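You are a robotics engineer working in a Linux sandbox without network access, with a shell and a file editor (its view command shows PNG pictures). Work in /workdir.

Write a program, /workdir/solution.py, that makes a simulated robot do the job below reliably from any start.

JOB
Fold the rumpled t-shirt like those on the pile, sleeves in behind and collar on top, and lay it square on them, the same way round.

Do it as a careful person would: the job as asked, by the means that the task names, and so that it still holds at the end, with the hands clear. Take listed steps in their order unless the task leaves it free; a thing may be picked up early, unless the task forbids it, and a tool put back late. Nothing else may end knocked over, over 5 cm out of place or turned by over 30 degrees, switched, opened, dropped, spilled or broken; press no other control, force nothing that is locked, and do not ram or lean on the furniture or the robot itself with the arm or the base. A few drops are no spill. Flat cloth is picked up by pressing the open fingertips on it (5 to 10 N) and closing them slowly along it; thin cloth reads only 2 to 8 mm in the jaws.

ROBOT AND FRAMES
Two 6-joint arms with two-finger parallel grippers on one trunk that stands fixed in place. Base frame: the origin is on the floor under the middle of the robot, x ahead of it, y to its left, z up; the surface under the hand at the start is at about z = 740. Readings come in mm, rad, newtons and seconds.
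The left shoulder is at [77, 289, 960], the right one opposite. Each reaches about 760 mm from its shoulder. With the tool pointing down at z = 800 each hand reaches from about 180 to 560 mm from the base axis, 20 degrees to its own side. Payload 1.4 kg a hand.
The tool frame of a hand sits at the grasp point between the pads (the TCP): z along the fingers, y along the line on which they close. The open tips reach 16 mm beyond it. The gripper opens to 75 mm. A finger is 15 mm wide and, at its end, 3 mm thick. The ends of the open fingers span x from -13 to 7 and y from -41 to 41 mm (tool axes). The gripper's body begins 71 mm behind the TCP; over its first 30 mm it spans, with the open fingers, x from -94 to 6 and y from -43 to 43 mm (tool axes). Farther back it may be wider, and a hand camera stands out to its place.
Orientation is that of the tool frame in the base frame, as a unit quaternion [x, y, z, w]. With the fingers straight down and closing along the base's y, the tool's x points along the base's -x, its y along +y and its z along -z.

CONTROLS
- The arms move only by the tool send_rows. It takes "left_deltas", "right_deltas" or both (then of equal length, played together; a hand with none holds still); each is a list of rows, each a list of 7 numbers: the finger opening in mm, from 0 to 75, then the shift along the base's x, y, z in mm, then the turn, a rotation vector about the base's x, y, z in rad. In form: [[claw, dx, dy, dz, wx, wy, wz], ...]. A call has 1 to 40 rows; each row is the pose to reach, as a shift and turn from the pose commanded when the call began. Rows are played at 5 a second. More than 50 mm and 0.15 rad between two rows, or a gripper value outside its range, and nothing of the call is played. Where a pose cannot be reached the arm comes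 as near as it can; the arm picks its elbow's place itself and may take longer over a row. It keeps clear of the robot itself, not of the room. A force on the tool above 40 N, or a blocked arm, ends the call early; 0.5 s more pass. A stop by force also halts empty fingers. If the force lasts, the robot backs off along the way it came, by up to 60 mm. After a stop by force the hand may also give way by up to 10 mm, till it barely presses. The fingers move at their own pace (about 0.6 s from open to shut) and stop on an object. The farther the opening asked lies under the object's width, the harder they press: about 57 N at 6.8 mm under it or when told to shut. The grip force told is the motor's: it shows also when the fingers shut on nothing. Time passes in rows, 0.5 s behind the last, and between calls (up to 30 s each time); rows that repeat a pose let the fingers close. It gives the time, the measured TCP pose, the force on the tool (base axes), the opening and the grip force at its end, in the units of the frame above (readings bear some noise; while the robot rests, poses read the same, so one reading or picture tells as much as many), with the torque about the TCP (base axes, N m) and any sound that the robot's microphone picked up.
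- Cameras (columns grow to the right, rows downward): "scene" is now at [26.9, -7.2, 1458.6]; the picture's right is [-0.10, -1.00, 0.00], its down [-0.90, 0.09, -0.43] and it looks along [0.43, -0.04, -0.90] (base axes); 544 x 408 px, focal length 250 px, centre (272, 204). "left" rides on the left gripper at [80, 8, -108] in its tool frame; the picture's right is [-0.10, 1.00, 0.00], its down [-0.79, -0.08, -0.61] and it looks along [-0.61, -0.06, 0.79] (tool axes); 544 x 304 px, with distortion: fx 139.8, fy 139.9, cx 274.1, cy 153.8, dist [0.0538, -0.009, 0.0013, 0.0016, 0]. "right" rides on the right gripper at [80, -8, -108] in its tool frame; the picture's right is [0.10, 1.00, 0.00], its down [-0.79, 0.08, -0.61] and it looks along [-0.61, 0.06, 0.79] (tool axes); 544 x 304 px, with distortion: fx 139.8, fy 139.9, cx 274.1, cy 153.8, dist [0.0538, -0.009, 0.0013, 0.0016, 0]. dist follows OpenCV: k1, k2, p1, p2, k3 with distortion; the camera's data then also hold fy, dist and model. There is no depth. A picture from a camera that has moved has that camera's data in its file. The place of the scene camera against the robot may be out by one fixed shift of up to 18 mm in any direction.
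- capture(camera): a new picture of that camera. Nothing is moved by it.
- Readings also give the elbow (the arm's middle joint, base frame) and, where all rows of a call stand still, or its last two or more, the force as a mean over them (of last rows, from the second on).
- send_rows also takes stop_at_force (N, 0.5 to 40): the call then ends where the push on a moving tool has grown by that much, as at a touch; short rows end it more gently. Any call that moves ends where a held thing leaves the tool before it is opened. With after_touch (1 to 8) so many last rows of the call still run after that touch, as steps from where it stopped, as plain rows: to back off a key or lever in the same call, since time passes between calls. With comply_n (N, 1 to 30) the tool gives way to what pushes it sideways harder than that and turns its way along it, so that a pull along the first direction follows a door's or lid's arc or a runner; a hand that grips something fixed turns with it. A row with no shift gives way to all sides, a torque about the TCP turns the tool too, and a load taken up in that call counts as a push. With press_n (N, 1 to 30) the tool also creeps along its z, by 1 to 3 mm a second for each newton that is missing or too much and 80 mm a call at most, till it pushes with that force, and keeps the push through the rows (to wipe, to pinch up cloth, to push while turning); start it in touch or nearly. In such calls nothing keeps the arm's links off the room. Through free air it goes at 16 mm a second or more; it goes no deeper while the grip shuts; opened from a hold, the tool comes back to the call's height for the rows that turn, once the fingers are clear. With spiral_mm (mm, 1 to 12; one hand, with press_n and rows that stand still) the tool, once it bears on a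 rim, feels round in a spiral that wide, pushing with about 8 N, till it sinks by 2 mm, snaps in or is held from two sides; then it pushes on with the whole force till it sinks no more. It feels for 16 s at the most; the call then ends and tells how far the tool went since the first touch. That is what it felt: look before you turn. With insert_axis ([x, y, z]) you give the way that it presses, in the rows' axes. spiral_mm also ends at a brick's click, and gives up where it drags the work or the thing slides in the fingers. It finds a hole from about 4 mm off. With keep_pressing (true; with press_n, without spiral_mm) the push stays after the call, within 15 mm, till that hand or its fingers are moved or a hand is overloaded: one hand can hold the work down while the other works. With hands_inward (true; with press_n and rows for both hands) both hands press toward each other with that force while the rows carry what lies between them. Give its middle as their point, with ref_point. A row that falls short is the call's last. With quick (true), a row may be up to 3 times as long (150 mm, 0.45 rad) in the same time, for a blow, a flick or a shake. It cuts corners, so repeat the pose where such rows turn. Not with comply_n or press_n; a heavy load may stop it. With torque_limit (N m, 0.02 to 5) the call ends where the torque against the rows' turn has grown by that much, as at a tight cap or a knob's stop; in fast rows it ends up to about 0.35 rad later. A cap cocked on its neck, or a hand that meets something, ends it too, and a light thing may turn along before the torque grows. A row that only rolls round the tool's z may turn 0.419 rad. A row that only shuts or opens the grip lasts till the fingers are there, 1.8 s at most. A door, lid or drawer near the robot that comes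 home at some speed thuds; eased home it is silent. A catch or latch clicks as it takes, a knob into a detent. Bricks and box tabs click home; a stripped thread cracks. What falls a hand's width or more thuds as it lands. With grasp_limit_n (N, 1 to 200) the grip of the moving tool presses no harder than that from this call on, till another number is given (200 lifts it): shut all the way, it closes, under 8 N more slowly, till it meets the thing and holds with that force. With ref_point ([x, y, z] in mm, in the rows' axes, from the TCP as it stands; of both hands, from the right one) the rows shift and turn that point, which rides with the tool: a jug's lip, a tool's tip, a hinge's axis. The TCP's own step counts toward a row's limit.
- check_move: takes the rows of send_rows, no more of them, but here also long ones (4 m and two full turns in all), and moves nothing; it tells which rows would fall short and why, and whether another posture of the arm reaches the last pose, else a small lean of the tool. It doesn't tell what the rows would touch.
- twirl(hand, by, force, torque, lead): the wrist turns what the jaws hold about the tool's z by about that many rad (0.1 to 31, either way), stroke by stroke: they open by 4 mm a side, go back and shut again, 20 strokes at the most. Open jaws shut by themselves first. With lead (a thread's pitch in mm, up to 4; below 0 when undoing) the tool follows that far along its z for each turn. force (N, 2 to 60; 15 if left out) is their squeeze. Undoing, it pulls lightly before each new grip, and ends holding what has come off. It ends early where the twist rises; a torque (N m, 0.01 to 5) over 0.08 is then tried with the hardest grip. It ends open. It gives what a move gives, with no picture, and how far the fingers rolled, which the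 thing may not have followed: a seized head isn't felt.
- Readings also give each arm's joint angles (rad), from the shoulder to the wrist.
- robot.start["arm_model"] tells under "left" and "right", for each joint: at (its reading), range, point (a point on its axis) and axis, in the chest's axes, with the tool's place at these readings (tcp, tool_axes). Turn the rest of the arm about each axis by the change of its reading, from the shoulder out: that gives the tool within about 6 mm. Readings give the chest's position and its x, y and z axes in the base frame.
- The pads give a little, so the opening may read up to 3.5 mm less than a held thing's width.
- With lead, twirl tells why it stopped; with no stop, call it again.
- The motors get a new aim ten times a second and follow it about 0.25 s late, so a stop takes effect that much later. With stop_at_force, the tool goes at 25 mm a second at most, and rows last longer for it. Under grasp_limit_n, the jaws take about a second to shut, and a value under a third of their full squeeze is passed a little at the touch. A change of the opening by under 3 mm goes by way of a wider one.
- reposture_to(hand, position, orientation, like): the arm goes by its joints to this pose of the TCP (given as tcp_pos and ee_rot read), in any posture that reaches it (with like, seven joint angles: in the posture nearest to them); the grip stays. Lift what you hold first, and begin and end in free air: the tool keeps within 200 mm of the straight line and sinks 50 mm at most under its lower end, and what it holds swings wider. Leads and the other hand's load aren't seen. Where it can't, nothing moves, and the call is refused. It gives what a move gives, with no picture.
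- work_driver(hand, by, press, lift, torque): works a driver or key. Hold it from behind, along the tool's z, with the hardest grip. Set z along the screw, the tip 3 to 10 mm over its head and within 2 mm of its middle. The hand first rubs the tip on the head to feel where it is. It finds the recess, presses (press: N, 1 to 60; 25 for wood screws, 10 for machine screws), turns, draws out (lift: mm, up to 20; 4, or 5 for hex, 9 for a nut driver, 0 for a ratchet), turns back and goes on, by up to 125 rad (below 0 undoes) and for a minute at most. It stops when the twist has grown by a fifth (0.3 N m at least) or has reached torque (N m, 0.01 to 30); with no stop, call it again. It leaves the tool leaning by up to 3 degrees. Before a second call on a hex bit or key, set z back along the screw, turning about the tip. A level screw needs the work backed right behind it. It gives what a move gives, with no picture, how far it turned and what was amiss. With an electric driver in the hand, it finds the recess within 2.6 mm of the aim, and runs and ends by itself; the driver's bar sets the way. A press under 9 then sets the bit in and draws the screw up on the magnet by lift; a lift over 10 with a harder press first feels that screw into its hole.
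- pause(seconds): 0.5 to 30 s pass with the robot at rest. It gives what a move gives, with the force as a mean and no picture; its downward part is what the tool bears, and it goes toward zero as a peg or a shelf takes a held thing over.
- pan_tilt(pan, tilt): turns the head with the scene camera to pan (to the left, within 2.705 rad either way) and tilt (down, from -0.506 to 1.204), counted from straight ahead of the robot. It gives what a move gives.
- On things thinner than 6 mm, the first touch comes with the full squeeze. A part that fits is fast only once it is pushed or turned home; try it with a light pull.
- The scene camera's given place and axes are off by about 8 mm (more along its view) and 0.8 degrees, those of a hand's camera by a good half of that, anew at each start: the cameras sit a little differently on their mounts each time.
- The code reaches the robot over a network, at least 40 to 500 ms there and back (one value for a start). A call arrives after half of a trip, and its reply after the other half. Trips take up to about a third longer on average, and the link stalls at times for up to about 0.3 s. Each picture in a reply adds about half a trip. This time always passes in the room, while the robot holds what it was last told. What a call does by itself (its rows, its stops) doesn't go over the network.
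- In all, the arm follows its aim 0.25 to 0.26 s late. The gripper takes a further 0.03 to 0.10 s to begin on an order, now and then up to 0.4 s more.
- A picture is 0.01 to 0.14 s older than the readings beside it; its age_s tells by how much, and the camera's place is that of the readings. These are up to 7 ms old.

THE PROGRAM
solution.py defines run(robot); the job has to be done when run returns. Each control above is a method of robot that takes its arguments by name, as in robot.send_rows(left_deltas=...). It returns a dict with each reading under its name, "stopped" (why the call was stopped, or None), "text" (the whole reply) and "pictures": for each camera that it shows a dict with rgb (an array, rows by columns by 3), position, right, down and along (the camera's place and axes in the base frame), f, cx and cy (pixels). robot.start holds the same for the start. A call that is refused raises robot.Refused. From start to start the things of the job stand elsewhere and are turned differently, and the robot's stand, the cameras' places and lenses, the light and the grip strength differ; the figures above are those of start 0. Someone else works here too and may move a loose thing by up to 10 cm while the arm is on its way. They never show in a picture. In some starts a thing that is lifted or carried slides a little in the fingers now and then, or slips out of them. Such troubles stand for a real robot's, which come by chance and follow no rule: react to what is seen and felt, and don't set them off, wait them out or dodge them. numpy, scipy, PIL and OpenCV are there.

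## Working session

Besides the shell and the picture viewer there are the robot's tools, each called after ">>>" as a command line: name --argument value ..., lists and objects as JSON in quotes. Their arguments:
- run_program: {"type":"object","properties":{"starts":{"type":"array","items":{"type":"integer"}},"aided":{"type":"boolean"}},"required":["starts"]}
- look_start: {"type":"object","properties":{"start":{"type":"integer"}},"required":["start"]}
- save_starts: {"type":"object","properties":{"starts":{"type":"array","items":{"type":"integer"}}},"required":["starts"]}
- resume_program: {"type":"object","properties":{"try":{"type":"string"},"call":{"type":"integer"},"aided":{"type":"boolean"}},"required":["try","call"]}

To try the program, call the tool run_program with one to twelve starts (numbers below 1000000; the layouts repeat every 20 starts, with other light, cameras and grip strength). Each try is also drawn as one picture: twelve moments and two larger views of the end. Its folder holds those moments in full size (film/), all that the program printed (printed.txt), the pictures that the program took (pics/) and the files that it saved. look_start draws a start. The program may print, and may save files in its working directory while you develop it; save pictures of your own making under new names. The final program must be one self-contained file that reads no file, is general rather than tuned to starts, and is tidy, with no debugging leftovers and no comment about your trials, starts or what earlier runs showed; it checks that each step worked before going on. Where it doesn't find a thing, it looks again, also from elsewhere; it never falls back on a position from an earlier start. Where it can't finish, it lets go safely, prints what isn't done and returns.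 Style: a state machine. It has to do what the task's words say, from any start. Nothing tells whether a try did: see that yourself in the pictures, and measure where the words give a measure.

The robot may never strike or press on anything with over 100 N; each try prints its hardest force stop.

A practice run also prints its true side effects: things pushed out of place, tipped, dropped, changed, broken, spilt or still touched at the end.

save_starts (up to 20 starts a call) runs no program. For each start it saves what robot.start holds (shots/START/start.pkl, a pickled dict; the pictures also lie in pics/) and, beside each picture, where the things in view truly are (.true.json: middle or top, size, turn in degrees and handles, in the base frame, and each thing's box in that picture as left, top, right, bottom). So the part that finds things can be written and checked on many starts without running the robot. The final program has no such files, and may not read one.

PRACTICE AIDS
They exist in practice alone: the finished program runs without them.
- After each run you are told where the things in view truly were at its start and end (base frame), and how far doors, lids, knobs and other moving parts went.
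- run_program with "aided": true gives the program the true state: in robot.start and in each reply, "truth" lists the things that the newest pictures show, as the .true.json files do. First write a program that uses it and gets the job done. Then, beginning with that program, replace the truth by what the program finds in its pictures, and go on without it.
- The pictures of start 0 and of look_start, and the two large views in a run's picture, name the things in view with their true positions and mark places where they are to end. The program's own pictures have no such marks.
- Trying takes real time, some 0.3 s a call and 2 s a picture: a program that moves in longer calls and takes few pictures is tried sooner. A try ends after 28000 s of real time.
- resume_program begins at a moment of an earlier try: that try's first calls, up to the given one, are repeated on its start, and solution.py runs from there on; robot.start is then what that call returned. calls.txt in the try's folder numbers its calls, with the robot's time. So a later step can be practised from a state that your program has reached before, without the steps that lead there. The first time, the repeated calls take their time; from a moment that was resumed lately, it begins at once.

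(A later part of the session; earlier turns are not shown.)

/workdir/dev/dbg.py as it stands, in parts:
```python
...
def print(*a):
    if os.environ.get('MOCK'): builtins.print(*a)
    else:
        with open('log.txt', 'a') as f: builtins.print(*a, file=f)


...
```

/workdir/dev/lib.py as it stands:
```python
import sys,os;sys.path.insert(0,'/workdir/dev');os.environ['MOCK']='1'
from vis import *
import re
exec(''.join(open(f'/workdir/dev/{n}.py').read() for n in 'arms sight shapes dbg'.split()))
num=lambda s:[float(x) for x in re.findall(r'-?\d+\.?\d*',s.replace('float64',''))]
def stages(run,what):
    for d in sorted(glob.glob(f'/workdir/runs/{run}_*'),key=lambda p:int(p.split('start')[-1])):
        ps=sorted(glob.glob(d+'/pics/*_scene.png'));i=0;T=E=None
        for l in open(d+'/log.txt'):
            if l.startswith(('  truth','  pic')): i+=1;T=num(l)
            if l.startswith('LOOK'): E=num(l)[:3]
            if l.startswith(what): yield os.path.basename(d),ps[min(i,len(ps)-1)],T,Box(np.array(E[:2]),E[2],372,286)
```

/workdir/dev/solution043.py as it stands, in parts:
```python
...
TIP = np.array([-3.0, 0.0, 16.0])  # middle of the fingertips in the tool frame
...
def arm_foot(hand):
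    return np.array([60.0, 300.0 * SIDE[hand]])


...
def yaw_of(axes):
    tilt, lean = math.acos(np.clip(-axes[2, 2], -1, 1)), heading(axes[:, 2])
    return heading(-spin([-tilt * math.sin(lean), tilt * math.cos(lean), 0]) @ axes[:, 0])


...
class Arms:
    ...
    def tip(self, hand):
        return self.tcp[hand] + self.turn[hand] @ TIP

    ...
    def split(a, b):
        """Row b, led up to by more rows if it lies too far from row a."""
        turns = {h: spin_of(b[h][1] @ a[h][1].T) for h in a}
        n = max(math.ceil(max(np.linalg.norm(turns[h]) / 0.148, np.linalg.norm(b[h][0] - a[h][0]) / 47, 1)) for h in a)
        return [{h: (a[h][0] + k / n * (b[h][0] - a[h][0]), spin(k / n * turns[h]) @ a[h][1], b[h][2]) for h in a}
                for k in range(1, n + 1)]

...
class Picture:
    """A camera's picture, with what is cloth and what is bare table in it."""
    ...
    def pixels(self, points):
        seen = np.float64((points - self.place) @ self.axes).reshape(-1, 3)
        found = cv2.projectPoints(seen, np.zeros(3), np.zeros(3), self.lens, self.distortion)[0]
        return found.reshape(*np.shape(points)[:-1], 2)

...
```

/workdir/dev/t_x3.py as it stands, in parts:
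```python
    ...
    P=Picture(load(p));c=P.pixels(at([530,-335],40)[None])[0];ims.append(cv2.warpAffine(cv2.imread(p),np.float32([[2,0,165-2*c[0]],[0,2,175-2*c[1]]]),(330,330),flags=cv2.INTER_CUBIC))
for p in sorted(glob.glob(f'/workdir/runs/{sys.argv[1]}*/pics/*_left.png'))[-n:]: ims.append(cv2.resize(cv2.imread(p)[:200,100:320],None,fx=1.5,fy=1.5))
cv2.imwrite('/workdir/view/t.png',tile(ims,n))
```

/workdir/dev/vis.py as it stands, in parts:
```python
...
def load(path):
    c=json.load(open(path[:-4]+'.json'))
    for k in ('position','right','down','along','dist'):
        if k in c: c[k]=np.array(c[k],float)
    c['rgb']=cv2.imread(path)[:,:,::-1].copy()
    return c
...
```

```bash
cd /workdir/dev; ls ../runs | cut -c1-3 | uniq -c | tail -15; timeout 500 python3 t_tilt.py 038 039 040 041 042 2>&1 | grep -v '^ *reg' | tail -70
```

```text
      1 029
      1 030
     12 031
     12 032
     12 033
     10 034
     12 035
     12 036
     12 037
      1 038
      1 039
      1 040
     12 041
     12 042
     12 043
0 140 felt  -0.7 fit  -5.4 sd 2.1 true  -6.2 | pitch   3.0 yaw   0.0 m 1.00 [5.7] [370  68 746   0  -4  11]
1 141 felt  -1.2 fit   8.5 sd 1.1 true   7.3 | pitch  30.6 yaw   9.9 m 0.54 [3.4, 5.0] [410  44 744   0  -2  11]
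2 142 felt  -1.8 fit  -1.5 sd 1.2 true  -3.3 | pitch   3.9 yaw   0.4 m 1.00 [7.7] [402  48 742  -1  -4  14]
3 143 felt  -1.2 fit   1.0 sd 1.0 true  -0.2 | pitch   4.6 yaw   1.0 m 1.00 [7.7] [371  39 742  -2  -4  13]
4 144 felt  -0.3 fit  -0.7 sd 1.8 true  -1.0 | pitch   4.6 yaw  -0.1 m 1.00 [6.5] [350  41 744  -2  -1   2]
5 145 felt  -0.8 fit   8.4 sd 1.0 true   7.6 | pitch  30.6 yaw  11.6 m 0.63 [6.1] [414  48 746  -3  -3  11]
6 146 felt  -1.1 fit   7.4 sd 1.0 true   6.3 | pitch  22.2 yaw  12.6 m 0.48 [5.4] [406  41 743   0  -2  13]
7 147 felt  -1.1 fit  -2.8 sd 1.2 true  -3.8 | pitch   2.7 yaw  -4.3 m 1.00 [6.0] [374  79 746   1  -1  14]
8 148 felt  -1.5 fit  -0.8 sd 1.2 true  -2.2 | pitch   4.6 yaw  -0.0 m 1.00 [4.7] [368  39 742  -1  -1   2]
9 149 felt  -1.5 fit   1.0 sd 1.0 true  -0.5 | pitch   4.4 yaw   0.2 m 1.00 [6.8] [347  41 742  -3  -4  12]
10 150 felt  -1.8 fit   9.4 sd 1.0 true   7.6 | pitch  27.7 yaw  14.5 m 0.51 [4.4, 5.7] [425  46 750   4   2   5]
11 151 felt  -0.8 fit  -1.3 sd 1.1 true  -2.1 | pitch   2.6 yaw  -1.9 m 1.00 [8.0] [370  41 743   2   0  13]
12 152 felt  -0.8 fit  -0.3 sd 1.4 true  -1.1 | pitch   3.4 yaw  -2.4 m 1.00 [8.2] [367  53 745   1   0  12]
13 153 felt  -1.3 fit   8.6 sd 1.0 true   7.3 | pitch  22.7 yaw  15.1 m 0.49 [5.3] [402  67 743  -2  -3  11]
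14 154 felt  -1.4 fit  -1.5 sd 1.3 true  -2.9 | pitch   4.1 yaw  -0.5 m 1.00 [8.5] [393  50 743  -1  -3  11]
15 155 felt  -0.7 fit  -1.9 sd 1.4 true  -2.7 | pitch   2.7 yaw  -2.1 m 1.00 [8.6] [401  67 747   4   2   4]
16 136 felt  -1.4 fit  -2.3 sd 1.7 true  -3.7 | pitch   4.3 yaw   0.4 m 1.00 [5.7] [392  48 744  -2  -3  11]
16 156 felt  -1.1 fit   7.3 sd 0.9 true   6.2 | pitch  27.0 yaw   8.7 m 0.90 [2.6, 5.0] [387  25 743   3   0  13]
17 137 felt  -1.2 fit  -0.9 sd 1.1 true  -2.1 | pitch   3.6 yaw  -1.7 m 1.00 [6.7] [366  42 741   0  -2  12]
17 157 felt  -1.4 fit  -0.3 sd 1.2 true  -1.8 | pitch   4.9 yaw  -0.3 m 1.00 [6.7] [380  45 741   1   0  12]
18 138 felt  -0.5 fit   8.2 sd 1.0 true   7.7 | pitch  26.7 yaw  13.0 m 0.47 [5.9] [400  43 745   2   0  13]
18 158 felt  -1.3 fit   6.5 sd 1.2 true   5.2 | pitch  31.2 yaw  11.0 m 0.45 [5.2] [406  42 745   0  -2  12]
19 139 felt  -1.1 fit   6.3 sd 0.9 true   5.2 | pitch  17.8 yaw  14.2 m 0.48 [4.3, 6.8] [403  38 746   1   0  12]
19 159 felt  -0.4 fit   7.6 sd 0.9 true   7.3 | pitch  11.9 yaw  18.1 m 0.47 [4.1, 7.8] [417  52 746  -1  -3  12]
```

```bash
cd /workdir; cat dev/dbg.py; cat dev/mk.sh dev/fin.sh; cat dev/lib.py
```

```text
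import time
T0 = time.time()
np.set_printoptions(precision=1, suppress=True, linewidth=200)
SIG = np.array([[317.2, 103.4, 963.5, 307.9, -128.8, 987.9], [304.5, 138.2, 997.9, 311.2, -127.4, 963.7], [319.5, 98.1, 963.7, 300.6, -145.6, 1005.0], [307.1, 130.4, 963.4, 317.5, -104.7, 963.4], [257.9, 93.8, 1014.8, 300.7, -145.7, 985.7], [320.5, 101.1, 963.2, 343.8, -194.7, 963.2], [262.8, 78.8, 1001.2, 350.6, -182.3, 963.4], [255.1, 97.1, 1017.7, 314.6, -115.6, 963.0], [302.7, 144.1, 963.1, 257.3, -94.1, 1018.6], [306.3, 133.7, 963.1, 266.2, -59.6, 963.3], [283.3, 177.3, 998.0, 272.1, -25.4, 963.6], [256.2, 94.2, 1009.5, 339.1, -203.3, 963.1], [353.1, 179.0, 963.4, 319.6, -100.5, 963.4], [310.6, 122.2, 998.7, 249.1, -111.6, 1025.0], [324.3, 87.0, 963.3, 302.3, -141.6, 963.5], [272.0, 40.4, 963.1, 293.7, -265.2, 1009.1], [317.0, 107.1, 985.0, 292.1, -161.6, 985.8], [316.4, 114.2, 962.8, 314.2, -116.4, 963.3], [321.1, 95.9, 963.2, 300.9, -145.5, 1003.3], [315.4, 110.0, 963.4, 312.1, -120.2, 963.4]])
def layout(robot): return int(np.argmin(np.linalg.norm(SIG - (robot.start['left_tcp_pos'] + robot.start['right_tcp_pos']), axis=1)))
import builtins, os
def print(*a):
    if os.environ.get('MOCK'): builtins.print(*a)
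    else:
        with open('log.txt', 'a') as f: builtins.print(*a, file=f)


def balls(hand, tip, axes):
    q=joint_angles(hand,tip,axes);out=np.array([*toward(-SIDE[hand]*q[0]),0]);up=np.array([0,0,1.])
    sh=np.array([*arm_foot(hand),SHOULDER_Z])+20*out;el=sh+UPPER_ARM*(math.sin(q[1])*out+math.cos(q[1])*up)
    pitch=q[3]+q[1]+q[2]-math.pi/2;w=tip-182.3*axes[:,2]-41*axes[:,0];pj=w-74*(math.cos(pitch)*out-math.sin(pitch)*up)
    T=lambda *v:tip+axes@(np.array(v,float)-TIP)
    return np.array([sh,(sh+el)/2,el,(el+pj)/2,(el+3*pj)/4,pj,w,T(-44,0,-125),T(-44,0,-85),T(90,0,-112),T(-15,0,-35)])
RAD=np.array([65,55,70,55,55,60,65,55,62,38,40.])
class Bot(Arms):
    def show(s, tag='', hands=HANDS):
        for h in hands:
            print(tag, h[0], np.int_(s.tip(h)), 'err', np.int_(s.felt_tip(h) - s.tip(h)), 'F', np.int_(s.reading[h + '_ft_force']), 'open', s.reading[h + '_opening'], s.reading[h + '_gripper_force'])
    def send(s, rows, **kw):
        for h in rows[0]:
            last = joint_angles(h, s.tip(h), s.turn[h])
            for r in rows:
                q = joint_angles(h, *r[h][:2]); m = slack(h, *r[h][:2])
                if m < 0: print('  unreachable', h, r[h][0], round(m, 2), np.degrees(q))
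                elif np.abs(q - last).max() > 0.36: print('  JUMP', h, r[h][0], np.degrees(q - last))
                last = q
        if len(rows[0]) == 2:
            G = np.array([np.linalg.norm(balls('left', *r['left'][:2])[:, None] - balls('right', *r['right'][:2]), axis=2) - RAD[:, None] - RAD for r in rows])
            i = np.unravel_index(G.argmin(), G.shape)
            if G.min() < 25: print('  GAP', int(G.min()), np.array(i), rows[i[0]]['left'][0], rows[i[0]]['right'][0])
        for h in rows[0]:
            low = min(balls(h, *r[h][:2])[9, 2] for r in rows) - 30
            if low < 785: print('  CAMLOW', h, int(low), rows[-1][h][0])
        ok = super().send(rows, **kw)
        extra = [l for l in s.reading['text'].split('\n') if not l.startswith(('time_s', 'left_', 'right_', 'chest', 'head', 'left joints', 'right joints', 'stops so far'))]
        if extra: print('  NOTE', extra)
        if not ok: print('  NOTE', s.reading['stopped']); s.show('stop')
        return ok
    def told(s, cam, r):
        s.truth = next((t for t in r.get('truth', []) if 'neck' in t), None)
        if cam == 'scene' and not s.truth: print('  pic')
        for t in r.get('truth', []):
            if 'neck' in t and cam == 'scene': print('  truth', np.int_(t['own_corners']).tolist(), 'neck', np.int_(t['neck']).tolist(), 'top', t['top_z'], 'corners', np.int_(t['corners']).tolist(), 'centre', t['centre'])
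        P = sorted([t for t in r.get('truth', []) if 'neck' not in t], key=lambda t: -t['centre'][2])
        if P: print('  PILE', [(np.int_(t['centre']).tolist(), t['yaw'] + 90) for t in P])
V = {}
cd /workdir; cat dev/arms.py dev/sight.py dev/shapes.py dev/dbg.py dev/e.py dev/job.py > solution.py; MOCK=1 python3 dev/mock.py "$@" > /tmp/mock.txt 2>&1; grep -E "unreach|JUMP|FAST|TIME|Error|line|FAIL|GAP|CAMLOW" /tmp/mock.txt | awk '!s[$0]++' | head -40; date
cd /workdir; cat dev/arms.py dev/sight.py dev/shapes.py dev/job.py | grep -v '# DEV$' > solution.py; python3 dev/mock.py 16; wc -l solution.py; grep -n "DEV\|print(" solution.py; awk 'length>135{print FILENAME": "NR": "length}' solution.py
import sys,os;sys.path.insert(0,'/workdir/dev');os.environ['MOCK']='1'
from vis import *
import re
exec(''.join(open(f'/workdir/dev/{n}.py').read() for n in 'arms sight shapes dbg'.split()))
num=lambda s:[float(x) for x in re.findall(r'-?\d+\.?\d*',s.replace('float64',''))]
def stages(run,what):
    for d in sorted(glob.glob(f'/workdir/runs/{run}_*'),key=lambda p:int(p.split('start')[-1])):
        ps=sorted(glob.glob(d+'/pics/*_scene.png'));i=0;T=E=None
        for l in open(d+'/log.txt'):
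            if l.startswith(('  truth','  pic')): i+=1;T=num(l)
            if l.startswith('LOOK'): E=num(l)[:3]
            if l.startswith(what): yield os.path.basename(d),ps[min(i,len(ps)-1)],T,Box(np.array(E[:2]),E[2],372,286)
```

```bash
cd /workdir/dev; cat > t_pitch.py <<'EOF'
from lib import *
CAM=np.array([[0.10,1.0,0.0],[-0.79,0.08,-0.61],[-0.61,0.06,0.79]]).T;u,_,v=np.linalg.svd(CAM);CAM=u@v
rows=[]
for run in sys.argv[1:]:
  for d in sorted(glob.glob(f'/workdir/runs/{run}_*'),key=lambda p:int(p.split('start')[-1])):
    ps=sorted(glob.glob(d+'/pics/*_scene.png'));i=0;H=None;ups=[];pr=[]
    for l in open(d+'/log.txt'):
        if l.startswith(('  truth','  pic')): i+=1
        if l.startswith('halved'): H=num(l);hp=ps[min(i,len(ps)-1)];ups=[];pr=[]
        if l.startswith('  reg r'): g=num(l)
        if l.startswith('up r'): ups.append(num(l)[9])
        if l.startswith('closed r'): pr.append(np.int_(num(l))[[0,1,2,6,7,8]])
    if not H or not ups: continue
    rp=[p for p in sorted(glob.glob(d+'/pics/*_right.png')) if p>hp][0]
    pic=Picture(load(rp));axes=pic.axes@CAM.T;tip=pic.place-axes@[80,-8,-108]+axes@TIP
    k=int(d.split('start')[-1])
    rows.append((round(np.degrees(axes[2,0]),1),run,k,'roll %.1f'%np.degrees(axes[2,1]),'R',int(np.linalg.norm(tip[:2]-arm_foot('right'))),'yaw %.2f fold %.2f'%(yaw_of(axes),H[2]),'reg',g,ups,'print',H[4]))
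for r in sorted(rows): print(*r)
EOF
python3 t_pitch.py 035 036 037 041 042 2>&1 | tail -70
```

```text
3.5 036 119 roll -1.5 R 490 yaw -1.06 fold -1.28 reg [8.3, -13.3, 14.7, -16.4, 0.97] [4.3, 5.8] print 162.0
3.5 042 156 roll -1.1 R 437 yaw -1.07 fold -1.28 reg [1.2, -7.4, 2.3, -13.7, 0.88] [2.6, 5.0] print 125.0
3.6 037 132 roll -0.8 R 474 yaw -1.03 fold -1.30 reg [-3.7, 2.6, -14.6, 8.9, 0.59] [6.7] print 148.0
3.6 041 136 roll -1.4 R 459 yaw -1.04 fold -1.27 reg [-0.2, -5.4, -0.3, -8.6, 1.0] [5.7] print 151.0
3.6 041 139 roll -1.1 R 470 yaw -1.06 fold -1.28 reg [-19.0, -7.1, -31.4, -5.2, 0.59] [4.3, 6.8] print 149.0
3.6 042 158 roll -1.3 R 472 yaw -1.07 fold -1.27 reg [-4.7, -1.0, -10.6, -7.2, 0.73] [5.2] print 143.0
3.7 036 122 roll -1.9 R 459 yaw -1.03 fold -1.28 reg [29.9, -20.6, 32.6, -19.8, 1.0] [7.2] print 160.0
3.7 037 125 roll -0.9 R 473 yaw -1.04 fold -1.28 reg [24.1, -23.4, 40.1, -29.1, 0.87] [6.6] print 159.0
3.7 037 133 roll -0.5 R 475 yaw -0.98 fold -1.32 reg [5.3, 0.1, 3.7, 11.5, 1.0] [6.5] print 160.0
3.7 041 142 roll -1.8 R 467 yaw -1.05 fold -1.28 reg [0.9, 12.0, 0.6, 13.2, 1.0] [7.7] print 144.0
3.7 042 151 roll -0.8 R 458 yaw -1.03 fold -1.33 reg [3.8, -8.9, 13.7, -8.8, 1.0] [8.0] print 148.0
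3.7 042 152 roll -0.8 R 466 yaw -1.01 fold -1.31 reg [12.0, 10.2, 24.5, 11.3, 1.0] [8.2] print 153.0
3.7 042 153 roll -1.3 R 490 yaw -1.04 fold -1.14 reg [8.2, 0.8, 9.5, 5.0, 0.6] [5.3] print 159.0
3.8 036 113 roll -0.9 R 480 yaw -0.94 fold -1.33 reg [22.3, -5.6, 23.4, 8.1, 1.0] [8.0] print 179.0
3.8 036 115 roll -1.3 R 465 yaw -0.96 fold -1.28 reg [26.4, 12.9, 27.5, 11.9, 1.0] [7.2] print 173.0
3.8 037 126 roll -1.2 R 487 yaw -1.10 fold -1.31 reg [5.2, -17.3, -14.6, -29.6, 0.77] [5.2] print 144.0
3.8 037 127 roll -0.5 R 484 yaw -1.06 fold -1.30 reg [4.6, -9.7, 7.5, -21.4, 0.77] [7.7] print 138.0
3.8 037 135 roll -1.5 R 481 yaw -1.05 fold -1.30 reg [-0.1, -26.9, -22.7, -13.5, 0.56] [5.9] print 152.0
3.8 041 143 roll -1.2 R 455 yaw -1.00 fold -1.30 reg [-8.0, 10.8, -14.2, 20.8, 1.0] [7.7] print 151.0
3.8 042 154 roll -1.4 R 462 yaw -1.03 fold -1.27 reg [0.4, -10.1, -2.4, -8.0, 1.0] [8.5] print 156.0
3.9 036 116 roll -1.3 R 474 yaw -1.01 fold -1.24 reg [-2.4, -2.1, -1.4, -4.8, 1.0] [5.1] print 166.0
3.9 037 129 roll -1.6 R 460 yaw -1.02 fold -1.35 reg [6.0, 2.5, 7.8, 9.8, 1.0] [5.9] print 154.0
3.9 037 134 roll -1.6 R 454 yaw -1.02 fold -1.30 reg [11.2, 5.9, 10.9, 8.6, 1.0] [7.0] print 152.0
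3.9 041 140 roll -0.7 R 467 yaw -1.00 fold -1.28 reg [-15.2, 11.6, -3.9, 4.8, 1.0] [5.7] print 161.0
3.9 042 150 roll -1.8 R 474 yaw -1.08 fold -1.22 reg [7.6, 3.9, 5.8, -5.4, 0.75] [4.4, 5.7] print 154.0
4.0 036 114 roll -1.3 R 468 yaw -1.03 fold -1.31 reg [-10.2, -12.5, -5.0, -12.1, 1.0] [7.8] print 160.0
4.0 037 128 roll -1.6 R 436 yaw -1.00 fold -1.32 reg [2.5, -9.9, 3.1, -2.5, 1.0] [5.8] print 145.0
4.0 037 131 roll -0.5 R 492 yaw -1.02 fold -1.22 reg [2.0, -10.0, 2.0, -7.7, 1.0] [5.6] print 147.0
4.0 041 137 roll -1.2 R 454 yaw -1.01 fold -1.33 reg [12.5, 5.1, 16.2, 8.7, 1.0] [6.7] print 146.0
4.0 041 146 roll -1.1 R 467 yaw -1.07 fold -1.29 reg [1.1, 8.4, -12.7, -5.0, 0.66] [5.4] print 145.0
4.0 042 148 roll -1.5 R 451 yaw -1.01 fold -1.32 reg [9.2, -11.5, 14.1, -6.9, 1.0] [4.7] print 155.0
4.0 042 159 roll -0.4 R 482 yaw -1.07 fold -1.27 reg [-3.7, -24.1, -18.0, -31.5, 0.65] [4.1, 7.8] print 153.0
4.1 037 124 roll -1.4 R 430 yaw -0.92 fold -1.33 reg [1.3, 18.5, 3.1, 22.1, 1.0] [7.0] print 165.0
4.1 041 138 roll -0.5 R 471 yaw -1.06 fold -1.28 reg [-15.6, -7.1, -23.4, -11.9, 0.72] [5.9] print 146.0
4.1 041 145 roll -0.8 R 479 yaw -1.07 fold -1.28 reg [9.6, 1.7, 15.3, -6.9, 0.7] [6.1] print 150.0
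4.1 041 147 roll -1.1 R 472 yaw -0.97 fold -1.31 reg [10.8, -3.6, 16.6, -6.8, 1.0] [6.0] print 163.0
4.1 042 149 roll -1.5 R 433 yaw -0.97 fold -1.34 reg [14.2, 10.9, 11.3, 16.9, 1.0] [6.8] print 150.0
4.2 036 123 roll -0.8 R 444 yaw -0.98 fold -1.31 reg [6.9, 24.2, 5.4, 28.5, 1.0] [6.8] print 157.0
4.2 037 130 roll -1.7 R 471 yaw -1.07 fold -1.27 reg [-12.6, -14.7, -15.7, -23.2, 0.88] [4.3, 5.0] print 149.0
4.2 041 141 roll -1.2 R 475 yaw -1.07 fold -1.27 reg [2.6, -0.4, 7.4, -15.7, 0.7] [3.4, 5.0] print 155.0
4.2 042 155 roll -0.7 R 487 yaw -1.03 fold -1.30 reg [-2.3, -16.7, 4.0, -15.2, 1.0] [8.6] print 161.0
4.2 042 157 roll -1.4 R 456 yaw -1.01 fold -1.30 reg [5.1, -22.4, -0.2, -18.4, 1.0] [6.7] print 140.0
4.3 041 144 roll -0.3 R 438 yaw -1.00 fold -1.32 reg [24.8, -1.4, 28.8, -0.6, 1.0] [6.5] print 147.0
```

```bash
cd /workdir/dev; sed -n '/^def hand_offset/,$p' sight.py; sed -n '1,/^def hand_offset/p' sight.py
```

```text
def hand_offset(picture, tip, depth, guess):
    """Matches the cloth's edges in a hand's picture with a plan view.

    Gives how far the fingertips lie, in that view, from where they are read, the inverse covariance of that,
    and the share of the edges that match.
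    """
    nothing = guess, np.zeros((2, 2)), 0.0
    edges, outside = (p[::3] for p in picture.cloth_edges())
    if len(edges) < 12:
        return nothing
    rays = picture.rays(edges)
    out = hit(picture.place, picture.rays(outside), 0) - hit(picture.place, rays, 0)
    slope = np.sum(out * rays[:, :2], axis=1) / np.maximum(np.linalg.norm(out, axis=1), 1e-6) / -rays[:, 2]
    points = hit(picture.place, rays, 4)
    away = np.linalg.norm(points - tip[:2], axis=1)
    near = (away < 230) & (sample(depth, points + guess) > -55)
    if near.sum() < 12:
        return nothing
    rays, doubt = rays[near], (2.5 + away / 50 + np.maximum(10 * slope, -3 * slope))[near]

    def misses(p):
        turn = spin(p[3:])
        return sample(depth, hit(tip + p[:3] + turn @ (picture.place - tip), rays @ turn.T, 4)) / doubt

    def costs(p):
        miss = misses(p)
        return np.concatenate([0.6 * miss / (1 + (miss / 2) ** 2) ** 0.25, (p - first) / [14, 14, 3, 0.04, 0.04, 0.04]])

    first = np.concatenate([guess, np.zeros(4)])
    fit = least_squares(costs, first, x_scale=[5, 5, 5, 0.03, 0.03, 0.03], max_nfev=25)
    sureness = np.linalg.inv(np.linalg.inv(fit.jac.T @ fit.jac)[:2, :2]) - np.eye(2) / 14.5**2
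    return fit.x[:2], sureness, float(np.mean(np.abs(misses(fit.x)) < 1.5))


# ---------------------------------------------------------------- sight

CELL = 2.0  # mm per cell of a plan view
PLAN_LOW, PLAN_HIGH = np.array([100.0, -900.0]), np.array([1000.0, 900.0])
PLAN = np.stack(np.meshgrid(*(np.arange(a, b, CELL) for a, b in zip(PLAN_LOW, PLAN_HIGH)), indexing="ij"), -1)

# The open fingers as the left hand's camera sees them against the tool's y-z plane
FINGER_OUTLINES = np.array([[[-64, -40], [-54, -18], [-48, 0], [-45.5, 24], [-42.5, 24], [-35, 0], [-27, -40]],
                            [[30, -40], [34, 0], [40, 25], [44.5, 25], [48, 0], [52, -20], [62, -40]]])


def across(v):
    """The vector turned a quarter to the left."""
    v = np.asarray(v, float)
    return np.stack([-v[..., 1], v[..., 0]], -1)


def disc(radius):
    return cv2.getStructuringElement(cv2.MORPH_ELLIPSE, (2 * round(radius) + 1,) * 2)


def sample(plan, points):
    cells = (np.asarray(points, float) - PLAN_LOW) / CELL
    return map_coordinates(plan, cells.reshape(-1, 2).T, float, order=1, mode="nearest").reshape(cells.shape[:-1])


def depth_in(mask):
    """For each cell how far it lies inside the mask, in mm; outside it is negative."""
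    inside, outside = (cv2.distanceTransform(np.uint8(m), cv2.DIST_L2, cv2.DIST_MASK_PRECISE) for m in (mask, ~mask))
    return cv2.GaussianBlur(CELL * np.where(mask, inside - 0.5, 0.5 - outside), (0, 0), 1.0)


def filled(polygon):
    cells = np.int32(np.round(16 * (np.asarray(polygon) - PLAN_LOW)[:, ::-1] / CELL))
    return cv2.fillPoly(np.zeros(PLAN.shape[:2], np.uint8), [cells], 1, shift=4) > 0


def outlines(mask, least_area):
    """The outlines in a plan view, anticlockwise from above, the largest first."""
    found = cv2.findContours(np.uint8(mask), cv2.RETR_EXTERNAL, cv2.CHAIN_APPROX_NONE)[0]
    found = sorted((c for c in found if cv2.contourArea(c) * CELL**2 > least_area), key=cv2.contourArea, reverse=True)
    return [PLAN_LOW + CELL * c[:, 0, ::-1] for c in found]


class Picture:
    """A camera's picture, with what is cloth and what is bare table in it."""

    def __init__(self, data):
        self.rgb = np.asarray(data["rgb"])
        self.place = np.array(data["position"], float)
        self.axes = np.array([data["right"], data["down"], data["along"]], float).T
        self.lens = np.array([[data["f"], 0, data["cx"] - 0.5], [0, data.get("fy", data["f"]), data["cy"] - 0.5], [0, 0, 1]])
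        self.distortion = np.array(data.get("dist", np.zeros(5)), float)
        colour = cv2.GaussianBlur(np.float32(self.rgb), (0, 0), 0.7) + 8
        tint = np.log(colour[..., 2] / colour[..., 0])
        lit = tint[colour.max(axis=2) >= min(60, np.median(colour))]
        wood, bluest = np.percentile(lit, [10, 99.3])
        self.tint = tint - max(np.median(lit[lit > bluest - 0.2]), wood + 0.7)  # 0 on cloth, about -0.85 on wood
        self.light = colour.mean(axis=2)
        sure = cv2.morphologyEx(np.uint8((self.tint > -0.22) & (self.light < 220)), cv2.MORPH_OPEN, np.ones((2, 2)))
        self.cloth = np.where(cv2.dilate(sure, disc(3)), self.tint + 0.5, -0.4).astype(np.float32)

    def rays(self, pixels):
        flat = cv2.undistortPoints(np.float64(pixels).reshape(-1, 1, 2), self.lens, self.distortion)[:, 0]
        return np.column_stack([flat, np.ones(len(flat))]) @ self.axes.T

    def pixels(self, points):
        seen = np.float64((points - self.place) @ self.axes).reshape(-1, 3)
        found = cv2.projectPoints(seen, np.zeros(3), np.zeros(3), self.lens, self.distortion)[0]
        return found.reshape(*np.shape(points)[:-1], 2)

    def plan(self, image, height, beyond=0):
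        """An image of the scene camera as seen from straight above, true for things at this height."""
        seen = (np.dstack([PLAN, np.full(PLAN.shape[:2], TABLE_Z + height)]) - self.place) @ self.axes @ self.lens.T
        pixels = np.float32(seen[..., :2] / np.maximum(seen[..., 2:], 1.0))
        return cv2.remap(image, pixels, None, cv2.INTER_LINEAR, borderValue=beyond)

    def cloth_at(self, height):
        return self.plan(self.cloth, height, -1) > 0

    def cloth_edges(self):
        """The pixels where cloth ends on bare table, and for each a pixel just outside."""
        found = cv2.findContours(np.uint8(self.cloth > 0), cv2.RETR_EXTERNAL, cv2.CHAIN_APPROX_NONE)[0]
        edges, outside = [np.zeros((0, 2))], [np.zeros((0, 2))]
        for line in (np.float64(c[:, 0]) for c in found if len(c) > 60):
            along = np.roll(line, -3, 0) - np.roll(line, 3, 0)
            out = across(along) / np.maximum(np.linalg.norm(along, axis=1, keepdims=True), 1)
            tint, light = (map_coordinates(m, (line + 5 * out).T[::-1], order=1) for m in (self.tint, self.light))
            bare = (tint < -0.68) & (light > 65)
            edges.append((line + 0.5 * out)[bare])
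            outside.append((line + 2 * out)[bare])
        return np.vstack(edges), np.vstack(outside)


def hit(origin, rays, height):
    """Where rays come down to a height over the table."""
    return origin[:2] + rays[:, :2] * ((origin[2] - TABLE_Z - height) / np.maximum(-rays[:, 2:], 1e-3))


def mount_error(picture, hand, tcp, axes):
    """How far a hand's camera sits from its given place, in tool axes, told from the outline of the open fingers."""
    edge, outward = [], []
    for corners in FINGER_OUTLINES:
        for a, b in zip(corners, corners[1:]):
            edge += [a + t * (b - a) for t in np.linspace(0.1, 0.9, 4)]
            outward += [unit(across(b - a))] * 4
    edge, outward = (np.insert(np.array(p) * [SIDE[hand], 1], 0, 0, axis=1) @ axes.T for p in (edge, outward))
    bright = np.log(cv2.GaussianBlur(np.float32(picture.rgb), (0, 0), 0.7).max(axis=2) + 8)

    def contrast(shifts):
        points = tcp + edge - (shifts @ axes.T)[:, None]
        outer, inner = (map_coordinates(bright, picture.pixels(points + way * outward).T[::-1], order=1) for way in (1, -1))
        return np.tanh(3 * (outer - inner)).mean(axis=0)

    best = np.zeros(3)
    for steps in (np.arange(-12, 13, 2.0), np.arange(-2, 2.1, 0.5)):
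        shifts = best + np.array(list(product(steps, repeat=3)))
        best = shifts[np.argmax(contrast(shifts))]
    return best if contrast(best[None])[0] > 0.3 else np.zeros(3)


def hand_offset(picture, tip, depth, guess):
```

```bash
cd /workdir/dev; cat > t_rp.py <<'EOF'
from lib import *
out=[]
for k in sys.argv[1:]:
    d=glob.glob(f'/workdir/runs/*_start{k}')[-1]
    ps=sorted(glob.glob(d+'/pics/*_scene.png'));i=0
    for l in open(d+'/log.txt'):
        if l.startswith(('  truth','  pic')): i+=1
        if l.startswith('halved'): hp=ps[min(i,len(ps)-1)]
    rp=[p for p in sorted(glob.glob(d+'/pics/*_right.png')) if p>hp][0]
    im=cv2.imread(rp);cv2.putText(im,k,(5,20),0,0.7,(0,0,255),2);out.append(im)
cv2.imwrite('/workdir/view/rp.png',np.vstack([np.hstack(out[i:i+3]) for i in range(0,len(out),3)]))
EOF
python3 t_rp.py 141 150 130 142 155 154
```

```text
(no output)
```

View /workdir/view/rp.png

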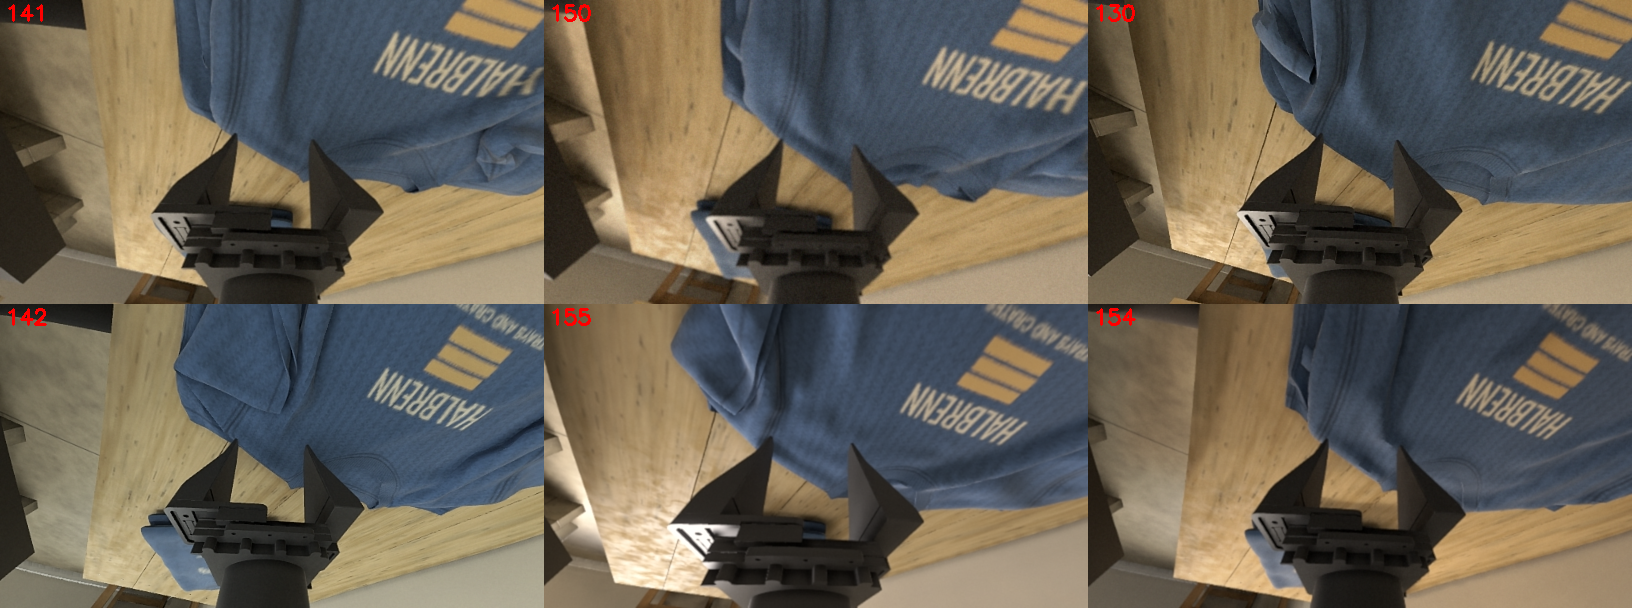

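```bash
cd /workdir/dev; sed -i "s/'R',int(np.linalg.norm(tip\[:2\]-arm_foot('right')))/'tip',np.int_(tip),os.path.basename(rp)/" t_pitch.py; python3 t_pitch.py 041 042 2>&1 | sort -k3 -n | cut -c1-170; d=../runs/041_start141; grep -n "" $d/log.txt | sed -n '/halved/,$p' | cut -c1-220 | head -90
```

```text
3.6 041 136 roll -1.4 tip [386  23 786] 058_right.png yaw -1.04 fold -1.27 reg [-0.2, -5.4, -0.3, -8.6, 1.0] [5.7] print 151.0
4.0 041 137 roll -1.2 tip [371  31 789] 061_right.png yaw -1.01 fold -1.33 reg [12.5, 5.1, 16.2, 8.7, 1.0] [6.7] print 146.0
4.1 041 138 roll -0.5 tip [396  30 788] 059_right.png yaw -1.06 fold -1.28 reg [-15.6, -7.1, -23.4, -11.9, 0.72] [5.9] print 146.0
3.6 041 139 roll -1.1 tip [398  26 786] 060_right.png yaw -1.06 fold -1.28 reg [-19.0, -7.1, -31.4, -5.2, 0.59] [4.3, 6.8] print 149.0
3.9 041 140 roll -0.7 tip [375  44 790] 061_right.png yaw -1.00 fold -1.28 reg [-15.2, 11.6, -3.9, 4.8, 1.0] [5.7] print 161.0
4.2 041 141 roll -1.2 tip [402  29 790] 060_right.png yaw -1.07 fold -1.27 reg [2.6, -0.4, 7.4, -15.7, 0.7] [3.4, 5.0] print 155.0
3.7 041 142 roll -1.8 tip [391  29 787] 060_right.png yaw -1.05 fold -1.28 reg [0.9, 12.0, 0.6, 13.2, 1.0] [7.7] print 144.0
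3.8 041 143 roll -1.2 tip [368  35 788] 059_right.png yaw -1.00 fold -1.30 reg [-8.0, 10.8, -14.2, 20.8, 1.0] [7.7] print 151.0
4.3 041 144 roll -0.3 tip [350  28 794] 076_right.png yaw -1.00 fold -1.32 reg [24.8, -1.4, 28.8, -0.6, 1.0] [6.5] print 147.0
4.1 041 145 roll -0.8 tip [405  33 789] 060_right.png yaw -1.07 fold -1.28 reg [9.6, 1.7, 15.3, -6.9, 0.7] [6.1] print 150.0
4.0 041 146 roll -1.1 tip [400  20 790] 063_right.png yaw -1.07 fold -1.29 reg [1.1, 8.4, -12.7, -5.0, 0.66] [5.4] print 145.0
4.1 041 147 roll -1.1 tip [370  56 790] 061_right.png yaw -0.97 fold -1.31 reg [10.8, -3.6, 16.6, -6.8, 1.0] [6.0] print 163.0
4.0 042 148 roll -1.5 tip [370  27 790] 061_right.png yaw -1.01 fold -1.32 reg [9.2, -11.5, 14.1, -6.9, 1.0] [4.7] print 155.0
4.1 042 149 roll -1.5 tip [345  26 792] 060_right.png yaw -0.97 fold -1.34 reg [14.2, 10.9, 11.3, 16.9, 1.0] [6.8] print 150.0
3.9 042 150 roll -1.8 tip [408  23 790] 067_right.png yaw -1.08 fold -1.22 reg [7.6, 3.9, 5.8, -5.4, 0.75] [4.4, 5.7] print 154.0
3.7 042 151 roll -0.8 tip [380  27 788] 059_right.png yaw -1.03 fold -1.33 reg [3.8, -8.9, 13.7, -8.8, 1.0] [8.0] print 148.0
3.7 042 152 roll -0.8 tip [376  43 789] 060_right.png yaw -1.01 fold -1.31 reg [12.0, 10.2, 24.5, 11.3, 1.0] [8.2] print 153.0
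3.7 042 153 roll -1.3 tip [403  50 789] 058_right.png yaw -1.04 fold -1.14 reg [8.2, 0.8, 9.5, 5.0, 0.6] [5.3] print 159.0
3.8 042 154 roll -1.4 tip [384  29 788] 059_right.png yaw -1.03 fold -1.27 reg [0.4, -10.1, -2.4, -8.0, 1.0] [8.5] print 156.0
4.2 042 155 roll -0.7 tip [399  49 788] 074_right.png yaw -1.03 fold -1.30 reg [-2.3, -16.7, 4.0, -15.2, 1.0] [8.6] print 161.0
3.5 042 156 roll -1.1 tip [378   0 789] 062_right.png yaw -1.07 fold -1.28 reg [1.2, -7.4, 2.3, -13.7, 0.88] [2.6, 5.0] print 125.0
4.2 042 157 roll -1.4 tip [373  31 790] 063_right.png yaw -1.01 fold -1.30 reg [5.1, -22.4, -0.2, -18.4, 1.0] [6.7] print 140.0
3.6 042 158 roll -1.3 tip [402  25 787] 062_right.png yaw -1.07 fold -1.27 reg [-4.7, -1.0, -10.6, -7.2, 0.73] [5.2] print 143.0
4.0 042 159 roll -0.4 tip [406  36 794] 061_right.png yaw -1.07 fold -1.27 reg [-3.7, -24.1, -18.0, -31.5, 0.65] [4.1, 7.8] print 153.0
67:halved [466.2 342.4] -1.27 stray 0.6 print 155 collar [373.8  -2.2] 0 0
68:STROKE -1 -29 0.34 225 -> [ 490.9 -338.4] -1.0
69:push0 r [ 403 -729  754] err [ 0 -2 -3] F [-4  3  0] open 3.6 0.1
70:push1 r [ 363 -385  754] err [-4 -8 -7] F [ 1 -3 -1] open 3.6 0.0
71:park l [ 230  560 1009] err [-1  5 -8] F [1 1 0] open 72.9 0.1
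72:park r [ 230 -560 1009] err [ 1 -1 -7] F [ 3 -3  0] open 75.0 0.0
73:  truth [[720, 114, 742], [299, -17, 742], [309, 61, 750], [692, 195, 751]] neck [561, 9, 742] top 788.0 corners [[741, 107, 749], [649, 389, 750], [235, 243, 757], [299, -17, 742]] centre [490.0, 179.0, 750.0]
74:  PILE [([510, -333, 769], -56.0), ([499, -335, 749], -59.0)]
75:LOOK [ 511.4 -331.1] -1.0 t 101.8
76:halved [466.  342.5] -1.27 stray 0.5 print 155 collar [373.8  -2.2] 0 0
77:  truth [[720, 114, 742], [299, -17, 742], [309, 61, 750], [692, 195, 751]] neck [561, 9, 742] top 788.0 corners [[741, 107, 749], [649, 389, 750], [235, 243, 757], [299, -17, 742]] centre [490.0, 179.0, 750.0]
78:  PILE [([510, -333, 769], -56.0), ([499, -335, 749], -59.0)]
79:  moved 0.0
80:  PILE [([510, -333, 769], -56.0), ([499, -335, 749], -59.0)]
81:  reg l [5.1 4.3] [14.5 11.1] 0.84
82:  PILE [([510, -333, 769], -56.0), ([499, -335, 749], -59.0)]
83:  reg r [ 2.6 -0.4] [  7.4 -15.7] 0.7
84:press l [330 265 755] err [-3  5 -7] F [-1  0  3] open 65.7 0.0
85:press r [400  39 755] err [ 0 -6 -3] F [ 0 -1  1] open 75.0 0.1
86:closed l [340 265 746] err [0 0 0] F [ 0  0 13] open 6.9 8.0
87:closed r [410  44 744] err [0 0 0] F [ 0 -2 11] open 3.4 55.1
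88:up l [330 265 810] err [-6  4 -5] F [ 1  1 -3] open 4.3 55.3
89:up r [400  39 810] err [ -7  -7 -13] F [ 1  0 -2] open 3.4 54.8
90:press r [396  53 755] err [-9 -9 -5] F [0 0 6] open 74.9 0.0
91:closed r [393  52 744] err [0 0 0] F [ 1 -4 15] open 5.2 33.4
92:up r [396  53 810] err [ -2  -6 -16] F [ 1  0 -2] open 5.0 33.3
93:  JUMP left [ 388.3  280.4 1190. ] [  9.4 -20.3  21.3  -1.    8.7   3.5]
94:  JUMP left [ 427.1  290.3 1255. ] [ -5.1  14.5 -24.3   9.7  -4.7  -1.9]
95:  JUMP left [ 427.1  290.3 1190. ] [  0.   -7.5  21.4 -13.9   0.    0. ]
96:  JUMP right [ 541.6   90.6 1230. ] [ -2.5  17.3 -27.5  10.2  -2.3  -0.9]
97:  JUMP right [ 454.4   68.2 1230. ] [  4.9 -26.8  39.7 -12.9   4.5   1.8]
98:  JUMP right [ 541.6   90.6 1230. ] [ -4.9  26.8 -39.7  12.9  -4.5  -1.8]
99:  JUMP right [ 454.4   68.2 1190. ] [  4.9 -29.9  53.  -23.1   4.5   1.8]
100:  JUMP right [ 493.1   78.2 1255. ] [ -2.4  17.3 -39.   21.7  -2.2  -0.9]
101:  JUMP right [ 493.1   78.2 1190. ] [  0.   -8.7  28.6 -19.9   0.    0. ]
102:  truth [[517, 61, 854], [498, 62, 1093], [484, 107, 1016], [560, 166, 766]] neck [541, 1, 1095] top 1235.0 corners [[557, -16, 1172], [489, 340, 890], [380, 291, 1155], [506, -11, 1195]] centre [476.0, 173.0, 1054.0
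103:REFIND (array([ 0., -0.]), np.float64(-0.0))
104:hang l [ 316 -252 1289] err [-5  8 -9] F [0 0 0] open 4.2 55.0
105:hang r [ 460 -438 1286] err [ -7  -5 -13] F [-3  5 -4] open 4.2 54.2
106:laid l [ 317 -269  805] err [-6  8 -1] F [1 1 4] open 4.1 55.3
107:laid r [ 461 -455  802] err [-6 -3 -7] F [0 2 3] open 4.2 54.9
108:  truth [[580, -411, 781], [561, -392, 788], [576, -305, 789], [484, -382, 780]] neck [595, -459, 781] top 818.0 corners [[694, -391, 802], [496, -109, 800], [304, -237, 791], [474, -507, 794]] centre [491.0, -306.0,
109:  PILE [([510, -333, 769], -56.0), ([499, -335, 749], -59.0)]
110:PACKET Packet(far=array([-16.8,  -8.8]), beyond=array([-28.6,  -7.9,  -7.9,  -1.3]), creases=3.9084577560424805, shift=array([9.5, 3.1]), shoulder=np.float64(156.15934638076143)) with [-162.5   16. ] [0. 0.] 15
111:hang l [ 318 -254 1289] err [ -4   6 -16] F [ 4 -6  4] open 4.1 55.2
112:hang r [ 461 -440 1286] err [ -7  -7 -18] F [-2  3 -4] open 4.1 55.2
113:laid l [ 318 -271  805] err [-5  9 -1] F [0 5 3] open 4.1 54.8
114:laid r [ 462 -458  802] err [-5 -2 -7] F [0 1 4] open 4.2 54.9
115:  truth [[592, -397, 781], [564, -388, 782], [581, -307, 789], [491, -382, 780]] neck [598, -460, 781] top 818.0 corners [[705, -373, 794], [510, -100, 801], [307, -239, 790], [478, -509, 793]] centre [497.0, -304.0,
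116:  PILE [([510, -333, 769], -56.0), ([499, -335, 749], -59.0)]
117:PACKET Packet(far=array([-5. ,  2.3]), beyond=array([-28.3,   2.9,  -9. ,  -0.9]), creases=4.621892929077148, shift=array([7.4, 3.1]), shoulder=np.float64(157.71784121569638)) with [-160.   16.] [12.5  6.9] 15
118:  PILE [([509, -334, 769], -56.0), ([499, -336, 749], -59.0)]
119:  PILE [([509, -334, 769], -56.0), ([499, -336, 749], -59.0)]
120:park l [ 230  560 1009] err [-10   2  -6] F [-1 -1 -3] open 72.9 0.1
121:park r [ 230 -560 1009] err [  0  -7 -12] F [ 1 -2  1] open 73.5 0.1
122:  truth [[591, -398, 781], [564, -389, 782], [581, -308, 789], [490, -383, 780]] neck [598, -462, 781] top 811.0 corners [[705, -375, 794], [512, -101, 801], [296, -254, 786], [478, -510, 794]] centre [497.0, -304.0,
123:  PILE [([509, -334, 769], -56.0), ([499, -336, 749], -59.0)]
124:FINAL Packet(far=array([-4.3,  0.8]), beyond=array([-26.9,   1.7,  -7.7,   0.9]), creases=4.471926212310791, shift=array([6.5, 2.1]), shoulder=np.float64(158.79834230586025))
125:STROKE 1 -113 0.26 237 -> [ 448.3 -551.7] -0.09
126:push0 r [ 603 -135  759] err [ -7  -8 -10] F [0 0 1] open 4.1 0.2
127:push1 r [ 346 -402  759] err [ -7   2 -15] F [2 2 0] open 4.1 0.1
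128:park l [ 230  560 1009] err [-10   4  -5] F [-1 -1  0] open 72.9 0.1
129:park r [ 230 -560 1009] err [ -5  -8 -13] F [-1  2 -2] open 75.0 0.1
130:  truth [[548, -498, 781], [526, -518, 782], [463, -465, 789], [488, -580, 780]] neck [608, -521, 781] top 811.0 corners [[596, -650, 794], [579, -387, 793], [248, -430, 801], [280, -690, 786]] centre [421.0, -538.0,
131:  PILE [([453, -541, 769], 6.0), ([456, -537, 749], 3.0)]
132:STACK [ 452.  -541.7] 0.07 331 261 home [ 447.9 -552.2] -0.09
```

```bash
cd /workdir/dev; cat > t_rp2.py <<'EOF'
from lib import *
out=[]
for k in sys.argv[1:]:
    d=glob.glob(f'/workdir/runs/*_start{k}')[-1]
    ps=sorted(glob.glob(d+'/pics/*_scene.png'));i=0
    for l in open(d+'/log.txt'):
        if l.startswith(('  truth','  pic')): i+=1
        if l.startswith('halved'): hp=ps[min(i,len(ps)-1)];hp2=ps[min(i+1,len(ps)-1)]
    rp=[p for p in sorted(glob.glob(d+'/pics/*_right.png')) if p>hp][0]
    lp=[p for p in sorted(glob.glob(d+'/pics/*_left.png')) if p>hp][0]
    X,Y=np.meshgrid(np.arange(760,160,-1.5),np.arange(450,-150,-1.5),indexing='ij');P=np.dstack([X,Y,X*0+744])
    row=[]
    for p in (hp,hp2,rp,lp):
        pic=Picture(load(p));px=np.float32(pic.pixels(P));px[((P-pic.place)@pic.axes[:,2])<20]=-1
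        im=cv2.remap(pic.rgb[...,::-1].copy(),px,None,cv2.INTER_LINEAR);cv2.putText(im,k+' '+os.path.basename(p),(5,20),0,0.6,(0,0,255),2);row.append(im)
        if p==rp: print(k,{a:b for a,b in load(p).items() if a!='rgb'})
    out.append(np.hstack(row))
cv2.imwrite('/workdir/view/rp.png',np.vstack(out))
EOF
python3 t_rp2.py 141 150 142
```

```text
141 {'position': array([362.1,  91.7, 920.4]), 'right': array([ 0.8,  0.6, -0. ]), 'down': array([ 0.5, -0.7,  0.6]), 'along': array([ 0.3, -0.5, -0.8]), 'f': 139.8, 'cx': 274.1, 'cy': 153.8, 'fy': 139.9, 'dist': array([ 0.1, -0. ,  0. ,  0. ,  0. ]), 'model': 'radial', 'age_s': 0.032}
150 {'position': array([369.7,  86.7, 919.7]), 'right': array([ 0.8,  0.6, -0. ]), 'down': array([ 0.5, -0.7,  0.6]), 'along': array([ 0.3, -0.5, -0.8]), 'f': 139.8, 'cx': 274.1, 'cy': 153.8, 'fy': 139.9, 'dist': array([ 0.1, -0. ,  0. ,  0. ,  0. ]), 'model': 'radial', 'age_s': 0.104}
142 {'position': array([350.4,  92.2, 916.6]), 'right': array([ 0.8,  0.6, -0. ]), 'down': array([ 0.5, -0.7,  0.6]), 'along': array([ 0.3, -0.5, -0.8]), 'f': 139.8, 'cx': 274.1, 'cy': 153.8, 'fy': 139.9, 'dist': array([ 0.1, -0. ,  0. ,  0. ,  0. ]), 'model': 'radial', 'age_s': 0.039}
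```

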